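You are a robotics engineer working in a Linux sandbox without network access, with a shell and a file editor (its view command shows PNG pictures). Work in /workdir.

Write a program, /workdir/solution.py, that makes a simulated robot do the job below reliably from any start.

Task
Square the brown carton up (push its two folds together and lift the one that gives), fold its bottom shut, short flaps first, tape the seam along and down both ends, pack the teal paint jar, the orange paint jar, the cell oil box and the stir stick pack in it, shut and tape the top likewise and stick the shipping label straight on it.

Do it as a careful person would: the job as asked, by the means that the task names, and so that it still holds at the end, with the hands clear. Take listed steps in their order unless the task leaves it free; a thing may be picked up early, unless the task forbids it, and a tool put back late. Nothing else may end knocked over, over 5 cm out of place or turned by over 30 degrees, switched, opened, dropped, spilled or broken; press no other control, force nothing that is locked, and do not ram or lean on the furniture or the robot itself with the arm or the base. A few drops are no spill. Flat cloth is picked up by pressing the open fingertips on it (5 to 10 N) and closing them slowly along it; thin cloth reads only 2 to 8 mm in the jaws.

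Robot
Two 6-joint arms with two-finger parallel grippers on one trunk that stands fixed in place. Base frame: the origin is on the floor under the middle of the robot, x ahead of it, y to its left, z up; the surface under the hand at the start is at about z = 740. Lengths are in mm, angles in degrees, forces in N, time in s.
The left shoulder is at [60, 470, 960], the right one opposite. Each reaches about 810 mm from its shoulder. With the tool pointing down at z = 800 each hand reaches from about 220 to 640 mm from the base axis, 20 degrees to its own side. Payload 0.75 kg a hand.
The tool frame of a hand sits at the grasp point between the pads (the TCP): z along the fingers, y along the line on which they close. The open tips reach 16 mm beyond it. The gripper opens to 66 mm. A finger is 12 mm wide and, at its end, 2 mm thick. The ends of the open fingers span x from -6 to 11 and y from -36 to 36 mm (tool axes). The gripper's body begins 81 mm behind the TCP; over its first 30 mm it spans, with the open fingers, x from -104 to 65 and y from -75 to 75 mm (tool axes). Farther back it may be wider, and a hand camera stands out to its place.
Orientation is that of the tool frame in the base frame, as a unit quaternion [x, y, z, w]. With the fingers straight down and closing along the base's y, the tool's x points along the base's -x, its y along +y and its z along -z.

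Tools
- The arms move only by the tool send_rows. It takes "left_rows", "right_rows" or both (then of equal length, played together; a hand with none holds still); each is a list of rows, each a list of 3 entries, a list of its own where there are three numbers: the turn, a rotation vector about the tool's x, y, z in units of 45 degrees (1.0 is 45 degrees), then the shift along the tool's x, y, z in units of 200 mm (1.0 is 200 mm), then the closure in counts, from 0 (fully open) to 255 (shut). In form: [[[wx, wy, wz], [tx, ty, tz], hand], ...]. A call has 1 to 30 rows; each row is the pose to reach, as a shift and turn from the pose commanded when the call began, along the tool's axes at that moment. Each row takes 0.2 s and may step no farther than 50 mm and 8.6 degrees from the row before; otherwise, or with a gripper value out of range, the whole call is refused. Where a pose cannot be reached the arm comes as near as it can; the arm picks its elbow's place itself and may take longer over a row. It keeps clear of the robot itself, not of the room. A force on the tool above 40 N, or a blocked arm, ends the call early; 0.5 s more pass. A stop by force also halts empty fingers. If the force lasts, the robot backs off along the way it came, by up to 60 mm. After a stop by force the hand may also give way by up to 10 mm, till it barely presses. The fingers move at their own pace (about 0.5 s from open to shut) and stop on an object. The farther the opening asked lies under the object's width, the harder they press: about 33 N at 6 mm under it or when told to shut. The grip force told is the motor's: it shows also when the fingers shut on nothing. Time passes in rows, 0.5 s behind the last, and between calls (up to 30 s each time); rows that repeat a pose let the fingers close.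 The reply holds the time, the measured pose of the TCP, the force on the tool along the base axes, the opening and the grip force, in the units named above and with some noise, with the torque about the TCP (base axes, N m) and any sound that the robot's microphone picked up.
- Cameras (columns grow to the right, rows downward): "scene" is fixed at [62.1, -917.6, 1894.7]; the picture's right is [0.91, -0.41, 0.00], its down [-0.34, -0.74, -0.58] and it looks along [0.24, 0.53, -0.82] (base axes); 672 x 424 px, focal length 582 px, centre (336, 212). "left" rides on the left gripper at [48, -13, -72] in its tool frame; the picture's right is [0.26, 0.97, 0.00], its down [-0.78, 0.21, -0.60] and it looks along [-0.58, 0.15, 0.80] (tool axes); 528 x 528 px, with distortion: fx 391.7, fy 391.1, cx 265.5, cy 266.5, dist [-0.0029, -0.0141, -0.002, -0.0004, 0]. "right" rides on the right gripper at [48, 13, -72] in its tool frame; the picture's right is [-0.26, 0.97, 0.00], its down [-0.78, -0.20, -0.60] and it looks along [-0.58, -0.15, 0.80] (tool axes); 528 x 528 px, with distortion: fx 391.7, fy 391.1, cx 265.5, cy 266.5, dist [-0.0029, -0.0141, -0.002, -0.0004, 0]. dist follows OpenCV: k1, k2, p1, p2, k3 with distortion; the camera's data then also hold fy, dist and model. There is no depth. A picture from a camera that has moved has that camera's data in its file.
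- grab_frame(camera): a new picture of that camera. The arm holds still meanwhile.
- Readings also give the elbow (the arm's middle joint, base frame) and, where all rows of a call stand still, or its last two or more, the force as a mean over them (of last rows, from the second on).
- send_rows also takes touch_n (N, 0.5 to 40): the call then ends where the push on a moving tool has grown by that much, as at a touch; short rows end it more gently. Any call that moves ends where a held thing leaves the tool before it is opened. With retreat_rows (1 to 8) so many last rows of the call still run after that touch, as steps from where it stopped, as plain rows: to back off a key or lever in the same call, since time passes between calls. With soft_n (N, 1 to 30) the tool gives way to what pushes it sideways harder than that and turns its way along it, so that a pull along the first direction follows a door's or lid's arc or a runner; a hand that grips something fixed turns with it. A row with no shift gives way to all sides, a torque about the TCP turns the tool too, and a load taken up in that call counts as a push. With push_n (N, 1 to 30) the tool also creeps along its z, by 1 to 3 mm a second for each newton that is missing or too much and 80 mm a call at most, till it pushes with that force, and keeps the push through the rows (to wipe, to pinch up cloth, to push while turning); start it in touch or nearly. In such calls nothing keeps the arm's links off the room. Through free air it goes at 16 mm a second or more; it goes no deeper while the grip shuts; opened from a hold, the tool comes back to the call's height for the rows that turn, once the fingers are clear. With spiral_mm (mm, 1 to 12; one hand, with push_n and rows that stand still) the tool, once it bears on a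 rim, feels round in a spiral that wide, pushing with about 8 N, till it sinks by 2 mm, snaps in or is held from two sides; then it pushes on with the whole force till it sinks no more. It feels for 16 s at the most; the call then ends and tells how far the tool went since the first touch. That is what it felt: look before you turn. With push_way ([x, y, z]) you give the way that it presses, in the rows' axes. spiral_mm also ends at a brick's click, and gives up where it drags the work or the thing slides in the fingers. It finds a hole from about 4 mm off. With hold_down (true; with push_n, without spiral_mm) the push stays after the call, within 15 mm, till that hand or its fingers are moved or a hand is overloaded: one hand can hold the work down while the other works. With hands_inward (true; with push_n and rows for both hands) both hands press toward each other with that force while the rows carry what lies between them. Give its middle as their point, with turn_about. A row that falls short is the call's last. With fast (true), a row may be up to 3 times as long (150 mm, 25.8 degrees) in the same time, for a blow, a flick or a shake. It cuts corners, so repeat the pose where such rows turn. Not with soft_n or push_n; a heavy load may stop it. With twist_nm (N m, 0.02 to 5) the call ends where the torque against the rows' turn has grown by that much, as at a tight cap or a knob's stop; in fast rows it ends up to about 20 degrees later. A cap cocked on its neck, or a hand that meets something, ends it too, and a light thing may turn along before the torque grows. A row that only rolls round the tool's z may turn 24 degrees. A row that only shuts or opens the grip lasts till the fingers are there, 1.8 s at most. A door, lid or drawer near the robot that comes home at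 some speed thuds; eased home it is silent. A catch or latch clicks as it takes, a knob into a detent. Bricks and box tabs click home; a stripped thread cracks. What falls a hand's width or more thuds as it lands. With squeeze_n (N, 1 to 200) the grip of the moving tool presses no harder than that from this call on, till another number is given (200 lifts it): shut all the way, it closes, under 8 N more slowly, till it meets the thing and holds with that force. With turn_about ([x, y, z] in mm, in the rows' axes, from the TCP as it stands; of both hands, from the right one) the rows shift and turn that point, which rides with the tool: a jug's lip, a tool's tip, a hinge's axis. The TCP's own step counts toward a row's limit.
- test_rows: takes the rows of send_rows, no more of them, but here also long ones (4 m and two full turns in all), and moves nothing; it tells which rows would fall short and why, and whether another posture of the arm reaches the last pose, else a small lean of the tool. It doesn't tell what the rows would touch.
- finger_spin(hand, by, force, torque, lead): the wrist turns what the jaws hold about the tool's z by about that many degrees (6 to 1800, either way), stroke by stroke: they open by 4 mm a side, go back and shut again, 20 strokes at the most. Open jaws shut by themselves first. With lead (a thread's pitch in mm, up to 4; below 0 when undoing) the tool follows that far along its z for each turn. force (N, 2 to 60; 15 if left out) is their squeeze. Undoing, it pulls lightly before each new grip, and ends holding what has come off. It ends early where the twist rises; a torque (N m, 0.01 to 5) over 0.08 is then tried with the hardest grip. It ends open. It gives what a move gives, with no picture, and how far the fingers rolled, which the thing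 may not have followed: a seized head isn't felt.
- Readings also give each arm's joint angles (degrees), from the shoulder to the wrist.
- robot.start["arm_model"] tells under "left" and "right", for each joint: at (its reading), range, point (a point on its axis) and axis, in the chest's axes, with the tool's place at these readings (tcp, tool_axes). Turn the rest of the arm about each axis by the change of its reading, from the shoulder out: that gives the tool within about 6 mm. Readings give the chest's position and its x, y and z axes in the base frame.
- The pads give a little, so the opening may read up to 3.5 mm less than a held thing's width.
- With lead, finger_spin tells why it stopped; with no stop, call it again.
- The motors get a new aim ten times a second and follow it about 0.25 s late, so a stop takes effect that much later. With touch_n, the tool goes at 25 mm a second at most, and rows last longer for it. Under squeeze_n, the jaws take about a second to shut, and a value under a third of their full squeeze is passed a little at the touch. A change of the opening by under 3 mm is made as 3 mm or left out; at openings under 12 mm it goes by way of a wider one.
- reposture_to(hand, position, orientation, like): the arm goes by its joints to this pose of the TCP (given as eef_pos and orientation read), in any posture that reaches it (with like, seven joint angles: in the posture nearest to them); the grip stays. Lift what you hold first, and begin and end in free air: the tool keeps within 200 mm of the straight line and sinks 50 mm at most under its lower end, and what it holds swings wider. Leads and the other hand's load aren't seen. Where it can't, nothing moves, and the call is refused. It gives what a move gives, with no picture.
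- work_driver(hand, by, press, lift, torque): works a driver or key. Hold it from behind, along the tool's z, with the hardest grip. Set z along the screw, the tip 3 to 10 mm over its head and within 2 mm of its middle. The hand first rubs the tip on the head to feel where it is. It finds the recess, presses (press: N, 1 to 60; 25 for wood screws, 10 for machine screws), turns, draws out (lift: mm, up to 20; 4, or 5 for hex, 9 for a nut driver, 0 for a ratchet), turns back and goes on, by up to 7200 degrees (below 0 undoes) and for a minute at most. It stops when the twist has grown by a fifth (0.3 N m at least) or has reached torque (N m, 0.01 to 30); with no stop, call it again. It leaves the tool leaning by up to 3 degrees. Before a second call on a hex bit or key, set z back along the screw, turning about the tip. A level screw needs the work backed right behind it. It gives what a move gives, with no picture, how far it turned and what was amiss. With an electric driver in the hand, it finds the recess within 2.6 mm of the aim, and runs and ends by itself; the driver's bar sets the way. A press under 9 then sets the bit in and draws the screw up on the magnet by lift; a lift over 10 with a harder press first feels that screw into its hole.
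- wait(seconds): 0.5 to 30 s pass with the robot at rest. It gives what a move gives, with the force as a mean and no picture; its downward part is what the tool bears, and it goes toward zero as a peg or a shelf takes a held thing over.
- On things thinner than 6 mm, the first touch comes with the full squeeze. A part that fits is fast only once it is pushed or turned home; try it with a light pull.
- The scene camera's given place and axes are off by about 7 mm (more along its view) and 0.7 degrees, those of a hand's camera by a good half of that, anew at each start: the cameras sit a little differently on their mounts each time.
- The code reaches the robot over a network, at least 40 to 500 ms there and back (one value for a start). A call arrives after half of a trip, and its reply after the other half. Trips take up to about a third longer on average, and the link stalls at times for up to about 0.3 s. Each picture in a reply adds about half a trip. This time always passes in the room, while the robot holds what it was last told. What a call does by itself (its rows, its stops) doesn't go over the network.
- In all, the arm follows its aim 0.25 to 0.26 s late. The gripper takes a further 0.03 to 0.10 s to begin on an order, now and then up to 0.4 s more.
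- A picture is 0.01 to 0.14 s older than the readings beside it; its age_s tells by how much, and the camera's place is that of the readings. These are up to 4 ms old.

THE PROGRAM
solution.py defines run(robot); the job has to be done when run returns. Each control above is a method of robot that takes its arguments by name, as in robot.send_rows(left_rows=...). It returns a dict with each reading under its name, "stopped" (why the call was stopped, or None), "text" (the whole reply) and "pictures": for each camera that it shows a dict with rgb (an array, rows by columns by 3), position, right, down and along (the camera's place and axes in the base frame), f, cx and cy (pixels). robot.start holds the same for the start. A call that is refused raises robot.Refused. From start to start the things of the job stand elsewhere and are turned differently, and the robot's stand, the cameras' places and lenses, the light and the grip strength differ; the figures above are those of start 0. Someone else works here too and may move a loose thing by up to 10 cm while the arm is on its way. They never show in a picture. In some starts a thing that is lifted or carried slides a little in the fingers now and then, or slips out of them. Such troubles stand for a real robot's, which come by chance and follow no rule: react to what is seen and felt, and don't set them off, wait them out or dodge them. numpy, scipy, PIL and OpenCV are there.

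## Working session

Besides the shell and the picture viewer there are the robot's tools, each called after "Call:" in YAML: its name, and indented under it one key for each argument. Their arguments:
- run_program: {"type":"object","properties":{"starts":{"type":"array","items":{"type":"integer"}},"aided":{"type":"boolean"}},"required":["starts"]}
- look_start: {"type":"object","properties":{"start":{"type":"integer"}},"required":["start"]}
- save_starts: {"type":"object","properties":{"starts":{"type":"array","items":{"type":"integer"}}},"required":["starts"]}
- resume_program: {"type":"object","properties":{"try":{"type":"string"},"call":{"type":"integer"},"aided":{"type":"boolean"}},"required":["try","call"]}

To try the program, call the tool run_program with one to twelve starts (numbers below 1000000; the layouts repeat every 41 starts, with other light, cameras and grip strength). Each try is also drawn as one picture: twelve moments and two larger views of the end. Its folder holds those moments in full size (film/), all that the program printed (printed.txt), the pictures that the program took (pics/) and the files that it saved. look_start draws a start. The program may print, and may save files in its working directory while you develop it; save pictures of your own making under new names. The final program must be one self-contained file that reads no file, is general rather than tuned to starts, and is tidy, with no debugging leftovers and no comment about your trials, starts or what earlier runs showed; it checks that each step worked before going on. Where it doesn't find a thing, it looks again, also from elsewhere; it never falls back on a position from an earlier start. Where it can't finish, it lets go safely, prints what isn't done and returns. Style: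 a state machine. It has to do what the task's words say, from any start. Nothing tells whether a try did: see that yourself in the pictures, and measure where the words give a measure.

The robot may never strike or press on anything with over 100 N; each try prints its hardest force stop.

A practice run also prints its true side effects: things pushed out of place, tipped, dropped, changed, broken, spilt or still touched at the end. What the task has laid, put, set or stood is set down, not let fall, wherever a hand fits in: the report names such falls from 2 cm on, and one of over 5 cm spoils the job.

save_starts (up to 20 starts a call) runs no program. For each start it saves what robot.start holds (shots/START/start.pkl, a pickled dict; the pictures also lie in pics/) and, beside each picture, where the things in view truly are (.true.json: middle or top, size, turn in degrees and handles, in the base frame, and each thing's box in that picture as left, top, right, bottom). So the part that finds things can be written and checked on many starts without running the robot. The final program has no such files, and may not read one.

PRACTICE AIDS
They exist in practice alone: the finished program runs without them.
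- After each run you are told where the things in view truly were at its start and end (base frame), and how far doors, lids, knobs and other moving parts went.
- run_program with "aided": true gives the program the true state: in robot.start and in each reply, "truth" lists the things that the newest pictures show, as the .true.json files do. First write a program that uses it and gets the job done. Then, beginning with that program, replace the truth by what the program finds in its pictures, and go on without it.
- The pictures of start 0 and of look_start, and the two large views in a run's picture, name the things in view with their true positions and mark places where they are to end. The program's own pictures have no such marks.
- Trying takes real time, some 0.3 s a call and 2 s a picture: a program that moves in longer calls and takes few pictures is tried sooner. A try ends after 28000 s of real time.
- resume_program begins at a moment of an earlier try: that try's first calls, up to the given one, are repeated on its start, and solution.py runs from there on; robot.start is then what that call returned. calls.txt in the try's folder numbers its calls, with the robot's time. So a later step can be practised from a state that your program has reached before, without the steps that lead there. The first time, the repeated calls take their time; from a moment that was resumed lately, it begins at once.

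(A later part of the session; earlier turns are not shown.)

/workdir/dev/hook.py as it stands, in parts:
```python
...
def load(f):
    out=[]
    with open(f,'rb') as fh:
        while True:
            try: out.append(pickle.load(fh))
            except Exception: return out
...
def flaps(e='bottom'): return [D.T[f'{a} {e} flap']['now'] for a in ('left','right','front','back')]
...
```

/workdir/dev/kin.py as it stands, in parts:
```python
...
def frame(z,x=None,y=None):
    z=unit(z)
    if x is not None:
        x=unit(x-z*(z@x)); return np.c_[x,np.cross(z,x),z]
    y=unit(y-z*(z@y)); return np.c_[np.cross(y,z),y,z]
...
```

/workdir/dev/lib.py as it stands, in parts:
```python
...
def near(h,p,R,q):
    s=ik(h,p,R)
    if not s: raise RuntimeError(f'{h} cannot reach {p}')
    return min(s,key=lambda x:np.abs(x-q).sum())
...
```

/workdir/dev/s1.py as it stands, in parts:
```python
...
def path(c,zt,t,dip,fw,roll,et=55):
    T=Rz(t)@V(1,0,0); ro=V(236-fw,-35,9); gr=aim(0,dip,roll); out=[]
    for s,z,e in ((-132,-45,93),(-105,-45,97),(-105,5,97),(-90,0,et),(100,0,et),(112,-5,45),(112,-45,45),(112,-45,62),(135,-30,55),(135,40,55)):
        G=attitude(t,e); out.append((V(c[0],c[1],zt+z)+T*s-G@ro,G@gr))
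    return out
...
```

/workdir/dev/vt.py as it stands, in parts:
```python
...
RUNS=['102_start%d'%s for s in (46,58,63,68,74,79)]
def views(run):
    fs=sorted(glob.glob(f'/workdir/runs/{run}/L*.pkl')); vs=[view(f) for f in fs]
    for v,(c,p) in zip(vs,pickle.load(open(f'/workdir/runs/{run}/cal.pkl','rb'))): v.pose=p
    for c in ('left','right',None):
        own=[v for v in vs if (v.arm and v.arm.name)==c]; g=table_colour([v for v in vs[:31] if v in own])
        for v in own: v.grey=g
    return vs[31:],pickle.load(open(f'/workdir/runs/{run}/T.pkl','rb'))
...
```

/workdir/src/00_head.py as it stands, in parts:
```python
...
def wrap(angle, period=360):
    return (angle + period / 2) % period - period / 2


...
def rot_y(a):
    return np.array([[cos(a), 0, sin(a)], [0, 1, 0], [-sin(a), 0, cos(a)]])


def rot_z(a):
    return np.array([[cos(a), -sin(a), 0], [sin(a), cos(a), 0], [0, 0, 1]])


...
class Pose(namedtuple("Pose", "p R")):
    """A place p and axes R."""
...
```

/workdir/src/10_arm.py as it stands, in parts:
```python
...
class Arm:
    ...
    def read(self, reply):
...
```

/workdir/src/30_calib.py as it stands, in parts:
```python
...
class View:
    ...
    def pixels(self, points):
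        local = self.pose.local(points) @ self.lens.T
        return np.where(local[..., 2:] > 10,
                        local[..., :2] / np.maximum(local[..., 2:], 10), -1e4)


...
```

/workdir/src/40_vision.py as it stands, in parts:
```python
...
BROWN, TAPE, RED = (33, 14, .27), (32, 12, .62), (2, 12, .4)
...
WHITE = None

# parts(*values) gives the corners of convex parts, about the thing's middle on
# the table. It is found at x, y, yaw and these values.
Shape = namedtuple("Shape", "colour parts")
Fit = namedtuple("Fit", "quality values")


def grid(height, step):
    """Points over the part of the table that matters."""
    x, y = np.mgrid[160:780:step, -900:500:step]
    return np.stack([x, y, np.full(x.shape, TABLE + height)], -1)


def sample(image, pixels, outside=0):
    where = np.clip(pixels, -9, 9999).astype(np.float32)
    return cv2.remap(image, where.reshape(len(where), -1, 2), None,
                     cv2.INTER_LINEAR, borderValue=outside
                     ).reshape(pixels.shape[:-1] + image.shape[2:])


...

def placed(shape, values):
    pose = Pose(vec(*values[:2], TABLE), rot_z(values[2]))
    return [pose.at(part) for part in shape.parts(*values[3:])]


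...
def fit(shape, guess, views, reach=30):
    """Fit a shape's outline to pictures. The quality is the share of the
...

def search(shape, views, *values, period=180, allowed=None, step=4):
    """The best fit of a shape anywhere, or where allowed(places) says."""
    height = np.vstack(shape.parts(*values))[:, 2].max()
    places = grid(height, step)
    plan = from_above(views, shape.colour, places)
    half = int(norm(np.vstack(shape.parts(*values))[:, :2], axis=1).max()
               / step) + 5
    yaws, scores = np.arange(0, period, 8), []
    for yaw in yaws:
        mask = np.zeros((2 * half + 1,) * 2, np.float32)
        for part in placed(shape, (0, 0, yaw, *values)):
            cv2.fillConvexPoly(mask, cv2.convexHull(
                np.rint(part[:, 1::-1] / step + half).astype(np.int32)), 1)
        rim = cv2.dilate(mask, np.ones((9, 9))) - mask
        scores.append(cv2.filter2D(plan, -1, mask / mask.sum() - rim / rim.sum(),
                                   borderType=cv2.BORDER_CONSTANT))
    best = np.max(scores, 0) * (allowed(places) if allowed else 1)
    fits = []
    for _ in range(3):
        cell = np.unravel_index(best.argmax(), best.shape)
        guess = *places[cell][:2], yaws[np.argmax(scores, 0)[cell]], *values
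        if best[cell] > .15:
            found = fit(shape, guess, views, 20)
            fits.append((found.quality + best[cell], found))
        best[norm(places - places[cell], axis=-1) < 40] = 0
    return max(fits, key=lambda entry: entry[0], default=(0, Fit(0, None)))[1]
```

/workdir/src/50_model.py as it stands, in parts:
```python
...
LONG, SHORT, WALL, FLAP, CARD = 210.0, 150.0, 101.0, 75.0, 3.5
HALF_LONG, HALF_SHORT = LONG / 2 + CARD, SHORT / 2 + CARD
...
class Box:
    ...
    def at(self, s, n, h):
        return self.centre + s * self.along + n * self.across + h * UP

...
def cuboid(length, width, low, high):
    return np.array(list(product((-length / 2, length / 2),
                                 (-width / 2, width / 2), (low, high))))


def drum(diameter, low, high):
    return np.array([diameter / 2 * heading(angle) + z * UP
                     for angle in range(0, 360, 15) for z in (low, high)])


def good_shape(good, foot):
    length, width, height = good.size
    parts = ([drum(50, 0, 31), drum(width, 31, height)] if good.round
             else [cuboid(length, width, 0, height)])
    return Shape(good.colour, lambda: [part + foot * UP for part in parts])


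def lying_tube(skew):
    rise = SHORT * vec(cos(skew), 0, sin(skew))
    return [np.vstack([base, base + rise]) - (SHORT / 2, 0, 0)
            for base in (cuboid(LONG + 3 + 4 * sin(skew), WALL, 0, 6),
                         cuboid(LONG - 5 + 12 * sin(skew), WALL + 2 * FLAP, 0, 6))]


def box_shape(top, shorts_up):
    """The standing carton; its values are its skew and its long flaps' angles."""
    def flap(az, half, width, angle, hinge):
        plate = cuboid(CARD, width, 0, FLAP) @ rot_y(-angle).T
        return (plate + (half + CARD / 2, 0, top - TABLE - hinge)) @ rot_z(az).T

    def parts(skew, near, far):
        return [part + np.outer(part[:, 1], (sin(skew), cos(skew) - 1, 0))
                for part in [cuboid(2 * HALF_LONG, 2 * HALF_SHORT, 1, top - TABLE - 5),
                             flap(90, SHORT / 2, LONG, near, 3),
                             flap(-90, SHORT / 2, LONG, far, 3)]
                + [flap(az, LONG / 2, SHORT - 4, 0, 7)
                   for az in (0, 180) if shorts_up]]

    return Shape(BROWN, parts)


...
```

```bash
cd /workdir && cat dev/hook.py dev/core.py dev/exp.py dev/dry.py dev/d.sh dev/l.sh dev/vt.py dev/pm.py solution.py
```

```text
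"dev only: logging, truth, resume"
import sys,glob,json,pickle,os; sys.path.insert(0,'/workdir/dev')
from core import *
import core
class D: yaw=0; n=0; T={}; verbose=True; log={}; job=None; moved=()
def P(*a):
    with open('log.txt','a') as f: print(*a,file=f)
def I(v): return '['+' '.join('%d'%round(x) for x in v)+']'
def key(r): return (r.get('t'),tuple(r['left_eef_pos']),tuple(r['right_eef_pos']))
def truth(r):
    for t in r.get('truth') or []:
        if not t.get('fixed'):
            t['fixed']=1
            for k in('centre','top'):
                if k in t: t[k]=list(rot_z(D.yaw)@t[k])
            if 'yaw' in t: t['yaw']+=D.yaw
        t['n']=D.n; D.T[t['name'].replace('brown carton ','')]=t
def angles(full=False):
    T={n:t for n,t in D.T.items() if t['n']==D.n}
    g=lambda n:('%d'%T[n]['now'] if n in T else '-')
    w=[T[n]['now'] if n!='back wall' else 180-T[n]['now'] for n in ('left wall','right wall','back wall') if n in T]
    o='W'+('%d'%w[0] if w else '-')
    for e in ('bottom','top')[:1+(full or getattr(D,'top',False))]:
        s=','.join(g(f'{a} {e} flap') for a in ('left','right','front','back'))
        if s.strip('0,-'): o+=' '+e[0].upper()+':'+s
    if 'inside' in T and (full or getattr(D,'inside',False)): o+=' in'+I(T['inside']['top']+[T['inside']['yaw']])
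    return o
class Proxy:
    def __init__(s,robot): s._r=robot; s.start=robot.start; s.Refused=robot.Refused
    def __getattr__(s,name):
        f=getattr(s._r,name)
        def call(**kw):
            r=f(**kw)
            if name=='test_rows': return r
            D.n+=1; truth(r)
            if name=='grab_frame':
                c=kw['camera']; pic=r['pictures'][c]; D.last=f'L{D.n:03d}_{c}'
            if r.get('heard'): P('    heard',D.n,r['heard'])
            if 'out of reach' in r.get('text',''): P('    SHORT',D.n,[l[:200] for l in r['text'].split('\n') if 'out of reach' in l])
            if r.get('stopped'): P('    STOPPED',D.n,r['stopped'][:100])
            return r
        return call
Rig.__getstate__=lambda s:{k:v for k,v in s.__dict__.items() if k not in('robot','reply')}
def save(rig):
    D.log[key(rig.reply)]=pickle.dumps((D.job,D.n,D.T,{k:v for k,v in rig.reply.items() if k!='pictures'}))
    with open('states.bin','ab') as f: pickle.dump((D.n,key(rig.reply),D.log[key(rig.reply)]),f)
def load(f):
    out=[]
    with open(f,'rb') as fh:
        while True:
            try: out.append(pickle.load(fh))
            except Exception: return out
def wrapm(name,after):
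    f=getattr(Rig,name)
    def g(s,*a,**k):
        try: r=f(s,*a,**k); return r
        finally: after(s,a,locals().get('r'))
    setattr(Rig,name,g)
def dry(): return getattr(D,"dry",False)
def after_play(s,a,r):
    save(s)
    if D.verbose: P(f'#{D.n}',' '.join(f"{m.name[0]} {I(m.tips)} e{I(m.tips-m.target.at((0,0,16)))} F{I(m.force)} g{m.gap:.0f}" for m in a[0]),angles())
def after_look(s,a,v):
    if v is None: return
    cv2.imwrite(D.last+'.png',v.rgb[:,:,::-1]); d=dict(v.__dict__); d.pop('rgb'); d['arm']=v.arm and v.arm.name; d['truth']=[t for t in D.T.values() if t['n']==D.n]; d['arms']=[(m.q,m.gap) for m in s.arms]; d['state']=getattr(D.job,'state',None)
    pickle.dump(d,open(D.last+'.pkl','wb'))
wrapm('play',after_play); wrapm('wait',lambda s,a,r:save(s)); wrapm('look',after_look)
class Holder: pass
def begin(robot,make=None):
    "the job object: new, or restored from the moment that is resumed"
    px=Proxy(robot); r=robot.start
    if r['t']>0:
        best=(1e9,None,None); k0=key(r)
        for f in sorted(glob.glob('/workdir/runs/*/states.bin'),reverse=True)[:80]:
            for n,k,v in load(f):
                d=abs(k[0]-k0[0])*2+np.abs(vec(*k[1],*k[2])-vec(*k0[1],*k0[2])).sum()
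                if d<best[0]-1e-6 or (f==best[1] and abs(d-best[0])<1e-6): best=(d,f,v)
            if best[0]<1e-6: break
        D.job,D.n,D.T,_=pickle.loads(best[2])
        px.start=dict(r,pictures=pickle.load(open('/workdir/shots/0/start.pkl','rb'))['pictures'])
        if not isinstance(D.job,Job):
            old=D.job.rig; D.job=Job(px); D.job.rig=old; D.job.left,D.job.right=old.arms
        for k,v in Job(px).__dict__.items(): D.job.__dict__.setdefault(k,v)
        for a in D.job.rig.arms:
            for k,v in Arm(a.name).__dict__.items(): a.__dict__.setdefault(k,v)
        D.job.rig.robot=px; D.job.rig.take(r); P('resumed from',best[1],D.n,'dist %.1f'%best[0])
    elif make: D.job=make(px)
    else: D.job=Job(px)
    truth(r); return D.job
def view(f):
    "a saved look"
    f=f[:-4] if f[-4]=='.' else f; v=View.__new__(View); v.__dict__.update(pickle.load(open(f+'.pkl','rb'))); v.rgb=np.ascontiguousarray(cv2.imread(f+'.png')[:,:,::-1]); v.file=f
    if hasattr(v,'dist'): v.rgb=cv2.undistort(v.rgb,v.lens,v.dist)
    v.arm=v.arm and Arm(v.arm); return v
core.P=P
def tlook(job):
    v=D.verbose; job.rig.look(); return D.T
def t_flat(job):
    t=tlook(job)['inside']; y=t['yaw']; u,w=heading(y),heading(y+90); c=vec(*t['top'])+44.5*w+75*u; c[2]=TABLE
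    return Flat(c,u,w)
def wall_angle():
    c=[(t['n'],t['now'] if n!='back wall' else 180-t['now']) for n,t in D.T.items() if n in('left wall','right wall','back wall')]
    return max(c)[1]
def t_box(job,top=None):
    t=tlook(job)['inside']; top=top or job.box.top; W=wall_angle(); u=heading(t['yaw']); n=np.cross(UP,u)*(1 if top>TABLE+150 else -1)
    c=vec(*t['top'])+75*cos(W)*u+75*(sin(W)-1)*n
    b=Box(c[0],c[1],job.box.seam+wrap(t['yaw']-job.box.seam,180),top); P('   box',I(c),'seam %.0f W %.0f'%(b.seam,W),'age',D.n-t['n']); return job.stands(b)
core.see_flat=t_flat; core.see_box=t_box
def t_lying(job): return t_flat(job),wall_angle()
core.see_lying=t_lying
def parts(): P('    ',{k.replace(' wall',''):I(v['centre']) for k,v in D.T.items() if 'wall' in k and v['n']>=D.n-1})
def flaps(e='bottom'): return [D.T[f'{a} {e} flap']['now'] for a in ('left','right','front','back')]
def t_gun(job):
    job.right.grip=OPEN; job.watch(job.right,vec(430,-600,770),330,*[aim(az,60,180) for az in (-20,0,-40)])
    if dry(): D.T['red tape gun']=FAKEGUN
    t=D.T['red tape gun']; P({k:v for k,v in t.items()}); return Pose(rot_z(D.yaw)@vec(*t['handles'][0]),rot_z(t['yaw']))
core.see_gun=t_gun
def gunlog():
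    j=D.job; t=D.T.get('red tape gun'); R=j.right
    if not t or t['n']!=D.n or not R.held: return ''
    hd=rot_z(D.yaw)@vec(*t['handles'][0]); d=unit(vec(*t['centre'])-hd); G0=R.pose.R@GRIP.R.T
    gz=unit(G0[:,2]-d*(d@G0[:,2])); G=np.c_[d,np.cross(gz,d),gz]@rot_z(-10.2); r=hd+G@ROLLER; b=j.box; A=np.c_[b.along,b.across,UP]
    return ' roller'+I((r-b.centre)@A)+' e%.0f'%np.degrees(np.arctan2(-G[2,0],-G[:,0]@b.along))+' turn%s'%rotvec(G0.T@G)[1:].round(1)+' bite'+I((R.pose.p-hd)@G)+' F'+I(R.force@A)+' g%.1f'%R.gap
def after_play2(s,a,r):
    if getattr(D,'gun',0): P(f'#{D.n}',gunlog(),' '.join(f"{m.name[0]} e{I((m.tips-m.target.at((0,0,16)))@np.c_[D.job.box.along,D.job.box.across,UP])}" for m in a[0]),angles())
wrapm('play',after_play2)
def why(arm,poses):
    m=Arm.margin; Arm.margin=lambda s,q:0
    qs=[(arm.postures(p) or [np.zeros(6)])[0] for p in poses]; Arm.margin=m
    for k in range(6): P('!',arm.name[0],'q%d'%(k+1),I(np.array(qs)[:,k]))
core.why=why
def t_good(good):
    t=D.T[good.name]; return Pose(vec(*t['centre'][:2],t['foot_top_z'][0]),rot_z(t['yaw']+(90 if 'oil' in good.name else 0)))
def t_find_good(job,arm,good):
    g=job.goods.get(good) or t_good(good); az=azimuth(g.p-arm.shoulder)
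    job.watch(arm,g.p+30*UP,300,*[aim(az,dip,0) for dip in (90,80,70)]); return g if dry() else t_good(good)
core.find_good=t_find_good; core.see_good=lambda job,good,view,guess:guess if dry() else t_good(good)
def goodslog():
    b=D.job.box; P('   ',[(g.name[:4],I((vec(*t['centre'])-b.centre)@np.c_[b.along,b.across]),t['foot_top_z'][0],t['tilt'],round(t['yaw'])) for g in GOODS for t in [D.T[g.name]] if t['n']>D.n-3 and t['centre'][1]<30],angles())
def t_label(job):
    t=tlook(job)['shipping label']; return Pose(vec(*t['centre']),rot_z(t['yaw']+90))
core.see_label=t_label
"import the src modules as one namespace"
import glob,sys
for _f in sorted(glob.glob('/workdir/src/*.py')): exec(compile(open(_f).read(),_f,'exec'))
np.set_printoptions(precision=1,suppress=True,linewidth=200)
from hook import *
def run(robot):
    j=begin(robot); rig=j.rig; L,R=rig.arms; D.verbose=False; D.yaw=0
    a0=core.adjust
    def a(v): r=a0(v); P('agree %.2f'%r[2],'sd %.2f'%r[1][[0,3,4,12,15,16]].max(),r[0]); return r
    core.adjust=a
    vs=calibrate(rig); pickle.dump([(v.arm and v.arm.name,v.pose) for v in vs],open('cal.pkl','wb'))
    j.survey(L,R); rig.wait(); pickle.dump(D.T,open('T.pkl','wb')); P(D.n)
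#!/usr/bin/env python3
# usage: dry.py RUN CALL | dry.py START  -- kinematic dry run of solution.py (lines starting with ! and failures are shown; -v all)
import sys,os,json,pickle,runpy; sys.path.insert(0,'/workdir/dev')
from hook import *
import hook,core
args=[a for a in sys.argv[1:] if a!='-v']
class Fake:
    class Refused(Exception): pass
    def __init__(s,r): s.start=r; s.r=dict(r); s.A={h:Arm(h) for h in('left','right')}
    def reply(s): s.r=dict(s.r); s.r['t']+=1; s.r['stopped']=None; s.r['heard']=None; return s.r
    def put(s,h):
        a=getattr(D.job.rig,h); q=a.goal-a.offset; p=a.forward(q); s.r=dict(s.r)
        s.r[h+'_eef_pos']=p.p.tolist(); s.r[h+'_orientation']=Rotation.from_matrix(p.R).as_quat().tolist(); s.r[h+'_joint angles']=np.insert(q,2,0).tolist(); s.r[h+'_ft_force']=[0,0,0]
        s.r[h+'_finger_gap']=max(66*(1-a.grip/255),getattr(D,'fakegap',0))
    def send_rows(s,**kw):
        for h in s.A:
            if kw.get(h+'_rows'): s.put(h)
        return s.reply()
    def reposture_to(s,**kw): return s.reply()
    def wait(s,**kw): return s.reply()
    def grab_frame(s,camera):
        pic=dict(PICS[camera])
        if camera!='scene':
            a=getattr(D.job.rig,camera); c=a.told.then(a.mount); pic.update(position=c.p,right=c.R[:,0],down=c.R[:,1],along=c.R[:,2])
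        return dict(pictures={camera:pic},truth=list(D.T.values() and [dict(t) for t in D.T.values()]))
st=args[0].split('start')[-1]; st=int(st)%41
r=pickle.load(open(f'/workdir/shots/{st}/start.pkl','rb')); PICS=r['pictures']
if len(args)>1: r=pickle.loads([v for n,k,v in load(f'/workdir/runs/{args[0]}/states.bin') if n==int(args[1])][-1])[3]
else:
    r['truth']=[t for c in ('scene','left','right') for t in json.load(open(f'/workdir/shots/{st}/pics/000_{c}.true.json'))['things']]
    core.adjust=lambda v:(np.zeros(30),np.zeros(30),1)
if len(args)>1 and not r.get('truth'): r['truth']=[]
hook.FAKEGUN=dict(name='red tape gun',handles=[[358,-578,777]],yaw=-12,centre=[453,-581,770],n=0,fixed=1)
core.require=lambda ok,msg: ok or P('   (would fail:',msg,')')
os.makedirs('/tmp/dry',exist_ok=True); os.chdir('/tmp/dry'); os.system('rm -f /tmp/dry/*'); D.dry=True
if len(args)>1: r['t']=r['t']
runpy.run_path('/workdir/solution.py')['run'](Fake(r))
print(''.join(l for l in open('log.txt') if '-v' in sys.argv or l.startswith(('!','FAILED'))),end=''); print('dry end',D.n)
#!/bin/bash
cd /workdir; python3 dev/dry.py "$@" 2>&1 | tail -${N:-8} | cut -c1-250
#!/bin/bash
/workdir/dev/logs.sh | sed 's/ g[0-9]* W/ W/; s/ e\[-\?[0-2] -\?[0-2] -\?[0-2]\]//g' | cut -c1-${W:-170}
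import sys,time; sys.path.insert(0,'/workdir/dev')
from hook import *
RUNS=['102_start%d'%s for s in (46,58,63,68,74,79)]
def views(run):
    fs=sorted(glob.glob(f'/workdir/runs/{run}/L*.pkl')); vs=[view(f) for f in fs]
    for v,(c,p) in zip(vs,pickle.load(open(f'/workdir/runs/{run}/cal.pkl','rb'))): v.pose=p
    for c in ('left','right',None):
        own=[v for v in vs if (v.arm and v.arm.name)==c]; g=table_colour([v for v in vs[:31] if v in own])
        for v in own: v.grey=g
    return vs[31:],pickle.load(open(f'/workdir/runs/{run}/T.pkl','rb'))
def draw(v,shape,vals,im=None):
    im=v.rgb[:,:,::-1].copy() if im is None else im; parts=placed(shape,vals); w,n=outline(v,parts)
    for p in v.pixels(w@np.vstack(parts)): cv2.circle(im,tuple(np.rint(p*8).astype(int).tolist()),8,(0,255,0),-1,cv2.LINE_AA,3)
    return im
if __name__=='__main__':
  for r in RUNS:
    vs,T=views(r); t0=time.time(); R=[]
    t=T['inside']; c=vec(*t['top'])+rot_z(t['yaw'])@vec(75,44.5,0); R.append(('flat',search(FLAT,vs),c,t['yaw'],180))
    t=T['order board']; R.append(('board',search(BOARD,vs),t['centre'],t['yaw'],180))
    t=T['shipping label']; R.append(('label',search(LABEL,vs),t['centre'],t['yaw']+90,180))
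    t=T['red tape gun']; R.append(('gun',search(GUN,vs,period=360),t['handles'][0],t['yaw'],360))
    for g in GOODS: t=T[g.name]; R.append((g.name[:4],search(good_shape(g,8),vs,period=1 if g.round else 180),t['centre'],t['yaw']+90*('oil' in g.name),.01 if g.round else 180))
    print(r[-2:],'%.0fs'%(time.time()-t0),*[f"{n} {f.quality:.2f}"+(I([*(f.values[:2]-c[:2]),wrap(f.values[2]-y,p)]) if f.quality else '') for n,f,c,y,p in R])
#!/usr/bin/env python3
# usage: pm.py out cols scale files...
import sys; sys.path.insert(0,'/workdir/dev')
from mont import *
import os
out,cols,sc=sys.argv[1],int(sys.argv[2]),float(sys.argv[3])
ims=[]
for f in sys.argv[4:]:
    im=cv2.imread(f); cv2.putText(im,os.path.basename(f)[:-4],(4,18),0,0.6,(0,255,255),2); ims.append(im)
cv2.imwrite(out,mont(ims,cols,sc))
import sys,traceback; sys.path.insert(0,'/workdir/dev')
import exp
def run(robot):
    try: exp.run(robot)
    except Exception as e: exp.P('FAILED',exp.D.n,repr(e)[:300],[(f.filename.split('/')[-1],f.lineno) for f in traceback.extract_tb(e.__traceback__) if 'hook' not in f.filename][1:])
```

View /workdir/start0/pics/000_scene.png

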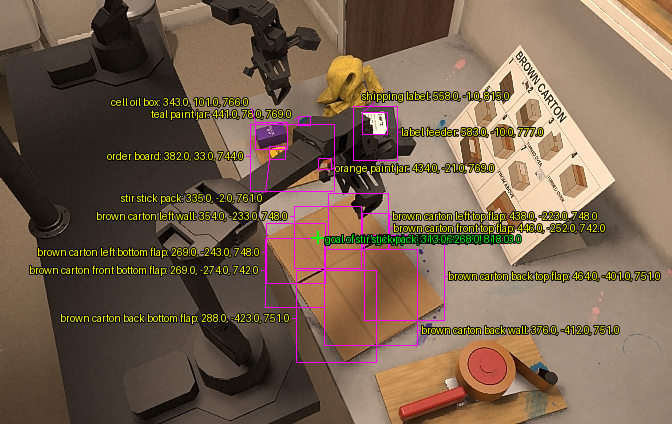

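```bash
cd /workdir && cat dev/layouts.py; python3 -c "
import json
S=json.load(open('dev/sites.json'))
for k,v in (S.items() if isinstance(S,dict) else enumerate(S)): print(k,{a:([round(x) for x in b] if isinstance(b,list) else round(b)) for a,b in v.items()})
" | sed "s/'//g; s/, / /g"
```

```text
import json,glob,sys,cv2
sys.path.insert(0,'/workdir/dev')
from kin import *
def layout(s):
    T={}
    for s2 in (s+41,s):
      for f in glob.glob(f'/workdir/shots/{s2}/pics/*.true.json'):
        T.update({t['name']:t for t in json.load(open(f))['things']})
    return T
if __name__=='__main__':
  from mont import mont
  ims=[]; k=.19
  px=lambda p:(int((500-p[1])*k),int((760-p[0])*k))
  for s in range(41):
    T=layout(s); im=np.full((int(760*k),int(1300*k),3),255,np.uint8)
    def rect(c,sz,yaw,col): cv2.fillPoly(im,[np.array([px(V(c[0],c[1],0)+Rz(yaw)@V(i*sz[0]/2,j*sz[1]/2,0)) for i,j in((1,1),(1,-1),(-1,-1),(-1,1))])],col)
    for n,col in (('order board',(170,210,230)),('label feeder',(120,120,120)),('teal paint jar',(140,140,0)),('orange paint jar',(0,140,255)),('cell oil box',(140,0,140)),('stir stick pack',(0,220,240)),('red tape gun',(0,0,255))):
        if n in T: rect(T[n]['centre'],T[n]['size'],T[n]['yaw'],col)
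    if 'brown carton inside' in T:
        t=T['brown carton inside']; y=t['yaw']; c=V(*t['top'])+Rz(y)@V(75,44.5,0); rect(c,(360,251),y,(60,110,160))
    cv2.line(im,px((220,500)),px((220,-800)),(0,0,0))
    for y,r,c in((470,770,(255,0,0)),(470,580,(0,160,0)),(-470,580,(0,0,255))): cv2.circle(im,px((60,y)),int(r*k),c,1)
    cv2.putText(im,str(s),(3,14),0,.5,(0,0,0)); cv2.rectangle(im,(0,0),im.shape[1::-1],(0,0,0),2); ims.append(im)
  cv2.imwrite('/tmp/m.png',mont(ims,7,1))
0 {s: 0 e: 223 l: 486 flat: [366 -337 -83] board: [383 32 -94] label: [558 -1 -21]}
1 {s: 1 e: 214 l: 213 flat: [381 -266 -88] board: [377 92 5] label: [580 50 -25]}
2 {s: 2 e: 163 l: 264 flat: [410 -296 -72] board: [370 69 67] label: [581 -27 -26]}
3 {s: 3 e: 169 l: 495 flat: [408 -275 -100] board: [440 71 82] label: [611 68 -3]}
4 {s: 4 e: 262 l: 481 flat: [404 -277 -97] board: [408 80 71] label: [606 105 -1]}
5 {s: 5 e: 217 l: 438 flat: [496 -381 -59] board: [385 77 -96] label: [564 -69 10]}
6 {s: 6 e: 226 l: 450 flat: [389 -220 -75] board: [369 174 -90] label: [546 136 8]}
7 {s: 7 e: 196 l: 373 flat: [397 -163 -87] board: [384 209 -91] label: [576 122 -1]}
8 {s: 8 e: 160 l: 312 flat: [386 -265 -86] board: [374 134 -9] label: [554 53 0]}
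9 {s: 9 e: 223 l: 453 flat: [431 -322 -62] board: [375 15 -177] label: [548 16 8]}
10 {s: 10 e: 220 l: 387 flat: [377 -172 -103] board: [379 167 -93] label: [546 94 -15]}
11 {s: 11 e: 223 l: 483 flat: [378 -205 -94] board: [365 123 -90] label: [554 53 0]}
12 {s: 12 e: 220 l: 397 flat: [351 -300 -88] board: [343 8 173] label: [544 -8 17]}
13 {s: 13 e: 172 l: 192 flat: [439 -258 -119] board: [399 67 95] label: [603 102 -20]}
14 {s: 14 e: 163 l: 213 flat: [404 -262 -87] board: [376 82 -164] label: [565 31 -13]}
15 {s: 15 e: 232 l: 358 flat: [366 -200 -90] board: [377 133 162] label: [570 107 15]}
16 {s: 16 e: 184 l: 495 flat: [482 -226 -79] board: [419 113 -104] label: [603 58 -6]}
17 {s: 17 e: 205 l: 495 flat: [418 -310 -112] board: [385 10 -79] label: [582 -40 21]}
18 {s: 18 e: 268 l: 495 flat: [457 -279 -98] board: [433 96 -99] label: [593 88 -1]}
19 {s: 19 e: 217 l: 339 flat: [437 -285 -57] board: [362 75 -2] label: [569 5 13]}
20 {s: 20 e: 277 l: 450 flat: [408 -355 -92] board: [405 -19 -70] label: [614 -68 31]}
21 {s: 21 e: 226 l: 300 flat: [365 -223 -71] board: [351 156 -106] label: [565 13 -32]}
22 {s: 22 e: 247 l: 318 flat: [443 -315 -62] board: [372 173 -17] label: [575 5 16]}
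23 {s: 23 e: 220 l: 286 flat: [400 -292 -90] board: [382 121 -177] label: [554 3 0]}
24 {s: 24 e: 223 l: 405 flat: [421 -370 -54] board: [373 64 81] label: [552 -142 -8]}
25 {s: 25 e: 244 l: 258 flat: [407 -323 -110] board: [375 54 -83] label: [562 7 0]}
26 {s: 26 e: 226 l: 324 flat: [355 -327 -96] board: [369 84 -98] label: [542 1 1]}
27 {s: 27 e: 223 l: 231 flat: [375 -431 -77] board: [378 -24 -88] label: [553 -119 -8]}
28 {s: 28 e: 217 l: 396 flat: [464 -199 -88] board: [425 146 -103] label: [621 131 7]}
29 {s: 29 e: 277 l: 354 flat: [436 -204 -79] board: [416 127 -94] label: [583 100 -18]}
30 {s: 30 e: 302 l: 180 flat: [535 -273 -103] board: [450 63 -93] label: [614 79 11]}
31 {s: 31 e: 235 l: 30 flat: [377 -410 -96] board: [357 -81 -108] label: [577 -29 -2]}
32 {s: 32 e: 226 l: 327 flat: [456 -191 -84] board: [387 114 92] label: [580 117 -7]}
33 {s: 33 e: 223 l: 273 flat: [511 -270 1] board: [364 95 14] label: [578 -34 -11]}
34 {s: 34 e: 235 l: 384 flat: [398 -392 -101] board: [388 -86 -87] label: [558 -95 -8]}
35 {s: 35 e: 235 l: 354 flat: [365 -255 -96] board: [353 187 -100] label: [534 11 -12]}
36 {s: 36 e: 208 l: 495 flat: [449 -147 -55] board: [365 213 -82] label: [580 149 -22]}
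37 {s: 37 e: 235 l: 321 flat: [400 -292 -90] board: [378 171 98] label: [554 3 0]}
38 {s: 38 e: 268 l: 495 flat: [398 -316 -95] board: [423 -13 -89] label: [620 -70 35]}
39 {s: 39 e: 229 l: 495 flat: [396 -305 -74] board: [368 170 -161] label: [584 -3 37]}
40 {s: 40 e: 235 l: 495 flat: [373 -235 -70] board: [381 101 176] label: [562 58 -10]}
```

```bash
cd /workdir && cat > /tmp/e.py <<'E'
import sys; sys.path.insert(0,'/workdir/dev')
from vt import *
ims=[]
for r in RUNS:
    vs,T=views(r); pl=grid(0,4); tot=0;cnt=0; col=0;cc=0
    for v in vs:
        h,s,val=cv2.split(cv2.cvtColor(cv2.GaussianBlur((v.rgb/v.grey).astype(np.float32),(0,0),.9),cv2.COLOR_RGB2HSV))
        like=((s<.13)&(val>.5)).astype(np.float32); px=v.pixels(pl); tot=np.maximum(tot,sample(like,px))
        if v.arm: col=np.maximum(col,sample(v.rgb,px))
    ims.append(np.hstack([col[::-1,::-1,::-1],np.repeat((tot*255).astype(np.uint8)[::-1,::-1,None],3,2)]))
cv2.imwrite('/tmp/m.png',np.vstack(ims))
E
python3 /tmp/e.py
```

```text
(no output)
```

View /tmp/m.png

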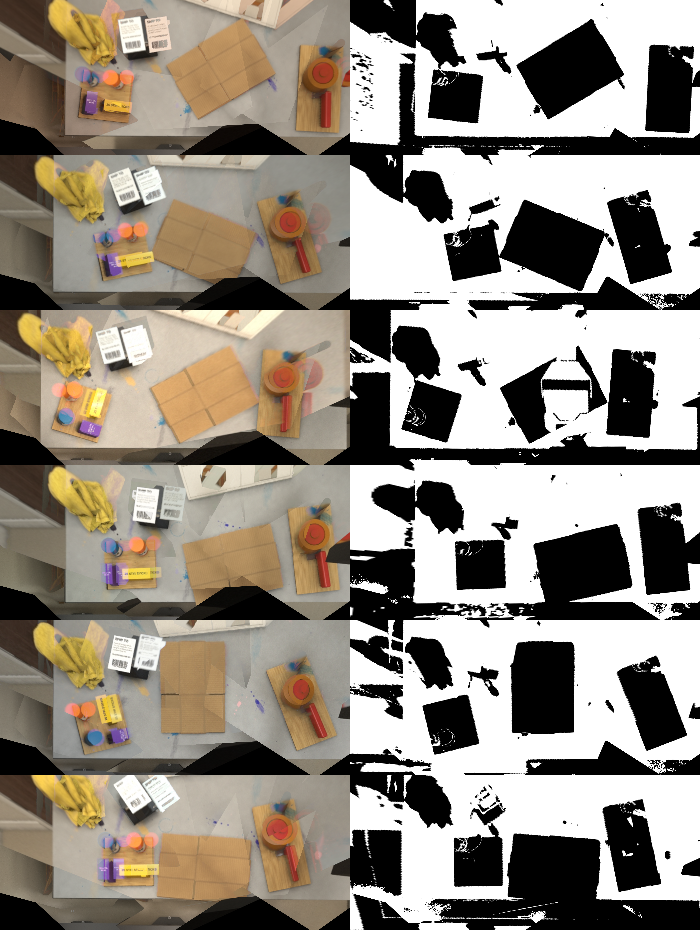

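```bash
cd /workdir && cp -r src src_ctx9 && python3 - <<'E'
import re
def sub(f,a,b,n=1):
    s=open(f).read(); assert a in s,(f,a); open(f,'w').write(s.replace(a,b,n))
f='src/40_vision.py'
sub(f,'''# parts(*values) gives the corners of convex parts, about the thing's middle on
# the table. It is found at x, y, yaw and these values.
Shape = namedtuple("Shape", "colour parts")
Fit = namedtuple("Fit", "quality values")
''','''# parts(*values) gives the corners of convex parts, about the thing's middle on
# the table. It is found at x, y, yaw and these values, and looks the same when
# it is turned by its period.
Shape = namedtuple("Shape", "name colour period parts")
Fit = namedtuple("Fit", "quality values")
''')
sub(f,'''def placed(shape, values):
    pose = Pose(vec(*values[:2], TABLE), rot_z(values[2]))
    return [pose.at(part) for part in shape.parts(*values[3:])]
''','''def frame(values, height=0):
    """The axes of a thing at x, y and yaw, so high above the table."""
    return Pose(vec(*values[:2], TABLE + height), rot_z(values[2]))


def placed(shape, values):
    return list(map(frame(values).at, shape.parts(*values[3:])))
''')
sub(f,'def search(shape, views, *values, period=180, allowed=None, step=4):\n    """The best fit of a shape anywhere, or where allowed(places) says."""','def search(shape, views, *values, near=None, step=4):\n    """The best fit of a shape anywhere, or near a place."""')
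sub(f,'np.arange(0, period, 8)','np.arange(0, shape.period, 8)')
sub(f,'''    best = np.max(scores, 0) * (allowed(places) if allowed else 1)
''','''    best = np.max(scores, 0)
    if near is not None:
        best *= norm(places[..., :2] - near[:2], axis=-1) < 150
''')
sub(f,'found = fit(shape, guess, views, 20)','found = fit(shape, guess, views, max(20, height / 5))')
open(f,'a').write('''
def table_edge(views):
    """The x at which the table begins: it is brighter than the floor."""
    places = grid(0, 3)[12:62, 100:350]
    light = np.max([sample((view.rgb / view.grey).max(2), view.pixels(places))
                    for view in views], 0)
    rise = np.median(light[3:] - light[:-3], axis=1)
    return places[rise.argmax() + 2, 0, 0]


def slits(views, flat, along):
    """How dark a line across the flat carton's flaps is, so far along it."""
    s, w = np.meshgrid(along + np.arange(-8, 9), np.r_[-120:-60:4, 60:120:4])
    points = frame(flat, 10).at(np.stack([s, w, 0 * s], -1))
    depths = [0]
    for view in views:
        light = sample(view.rgb[:, :, 0], view.pixels(points))
        depths.append(np.mean(1 - (light.min(1) + 9.) / (np.median(light, 1) + 9))
                      * (light[:, [0, -1]].min() > 60))
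    return max(depths)

''')
f='src/50_model.py'
sub(f,'Shape(good.colour, lambda: [part + foot * UP for part in parts])','Shape(good.name, good.colour, 1 if good.round else 180,\n                 lambda: [part + foot * UP for part in parts])')
s=open(f).read(); i=s.index('def box_shape')
s=s[:i]+'''def standing_tube(top):
    """The carton by its skew and the angles of its upper flaps."""
    def flap(az, half, width, angle, hinge):
        plate = cuboid(CARD, width, 0, FLAP) @ rot_y(-angle).T
        return (plate + (half + CARD / 2, 0, top - TABLE - hinge)) @ rot_z(az).T

    def parts(skew, near, far, left, right):
        return [part + np.outer(part[:, 1], (sin(skew), cos(skew) - 1, 0))
                for part in (
                    cuboid(2 * HALF_LONG, 2 * HALF_SHORT, 1, top - TABLE - 5),
                    flap(90, SHORT / 2, LONG, near, 3),
                    flap(-90, SHORT / 2, LONG, far, 3),
                    flap(0, LONG / 2, SHORT - 4, left, 7),
                    flap(180, LONG / 2, SHORT - 4, right, 7))]

    return Shape("carton", BROWN, 180, parts)


ALL_UP, SHORTS_DOWN = (0, 0, 0, 0), (0, 0, 88, 88)
SPRUNG, ALL_DOWN = (45, 45, 88, 88), (88, 88, 90, 90)

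BOARD_TOP, HANDLE_HEIGHT, LABEL_HEIGHT = 8, 37, 75
FLAT = Shape("flat carton", BROWN, 180, lambda: lying_tube(2))
LYING = Shape("opened carton", BROWN, 360, lying_tube)
BOARD = Shape("order board", BROWN, 90, lambda: [cuboid(195, 195, 0, BOARD_TOP)])
LABEL = Shape("label", WHITE, 180,
              lambda: [cuboid(114, 76, LABEL_HEIGHT - .5, LABEL_HEIGHT)])
GUN = Shape("tape gun", RED, 360, lambda: [cuboid(128, 18, 23, 51) + (3, 0, 0),
                                           drum(72, 62, 63) + (126, 27, 0)])

'''
open(f,'w').write(s)
E
sed -i 's/,period=360//; s/,period=1 if g.round else 180//; s/search(BOARD,vs),t\[.centre.\],t\[.yaw.\],180/search(BOARD,vs,near=vec(*t["centre"])+50),t["centre"],t["yaw"],90/' dev/vt.py
cat >> dev/vt.py <<'E'
    f=R[0][1].values; f[2]=R[0][3]+wrap(f[2]-R[0][3],180); print('   edge',table_edge(vs),table_edge(vs[:-1]),'slits %.2f %.2f'%(slits(vs,f,-30),slits(vs,f,30)))
E
python3 dev/vt.py
```

```text
46 2s flat 0.81[3 -3 0] board 0.62[8 1 -1] label 0.80[4 -3 -1] gun 0.83[3 -2 0] teal 0.63[5 -2 0] oran 0.71[3 0 0] cell 0.60[9 0 -1] stir 0.75[8 0 -4]
   edge 238.0 238.0 slits 0.77 0.03
58 3s flat 0.69[-1 -2 -1] board 0.56[4 -4 0] label 0.76[-3 -3 1] gun 0.91[0 0 1] teal 0.59[1 -3 0] oran 0.60[-3 -6 0] cell 0.87[0 -4 0] stir 0.91[1 -2 0]
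   edge 232.0 235.0 slits 0.64 0.02
63 2s flat 0.81[-6 -2 0] board 0.62[-6 -3 0] label 0.71[-7 0 0] gun 0.91[-5 0 0] teal 0.68[-4 1 0] oran 0.62[-5 0 0] cell 0.75[-2 -2 3] stir 0.67[-3 -3 0]
   edge 229.0 229.0 slits 0.37 0.04
68 2s flat 0.80[0 -4 1] board 0.66[3 -2 0] label 0.88[1 0 0] gun 0.91[3 -1 1] teal 0.58[-1 -2 0] oran 0.68[-3 -2 0] cell 0.71[1 -2 2] stir 0.89[0 1 0]
   edge 229.0 232.0 slits 0.00 0.03
74 2s flat 0.92[-6 -3 -1] board 0.62[-6 -6 0] label 0.77[-5 -3 0] gun 0.90[-6 -1 0] teal 0.75[-6 0 0] oran 0.73[-5 -1 0] cell 0.85[-7 0 -1] stir 0.75[-6 -2 1]
   edge 226.0 226.0 slits 0.64 0.02
79 2s flat 0.86[3 -4 1] board 0.62[8 -4 0] label 0.73[7 -6 -1] gun 0.92[3 -3 0] teal 0.56[5 -4 0] oran 0.72[3 -3 0] cell 0.65[6 -2 0] stir 0.83[7 0 0]
   edge 286.0 289.0 slits 0.55 0.02
```

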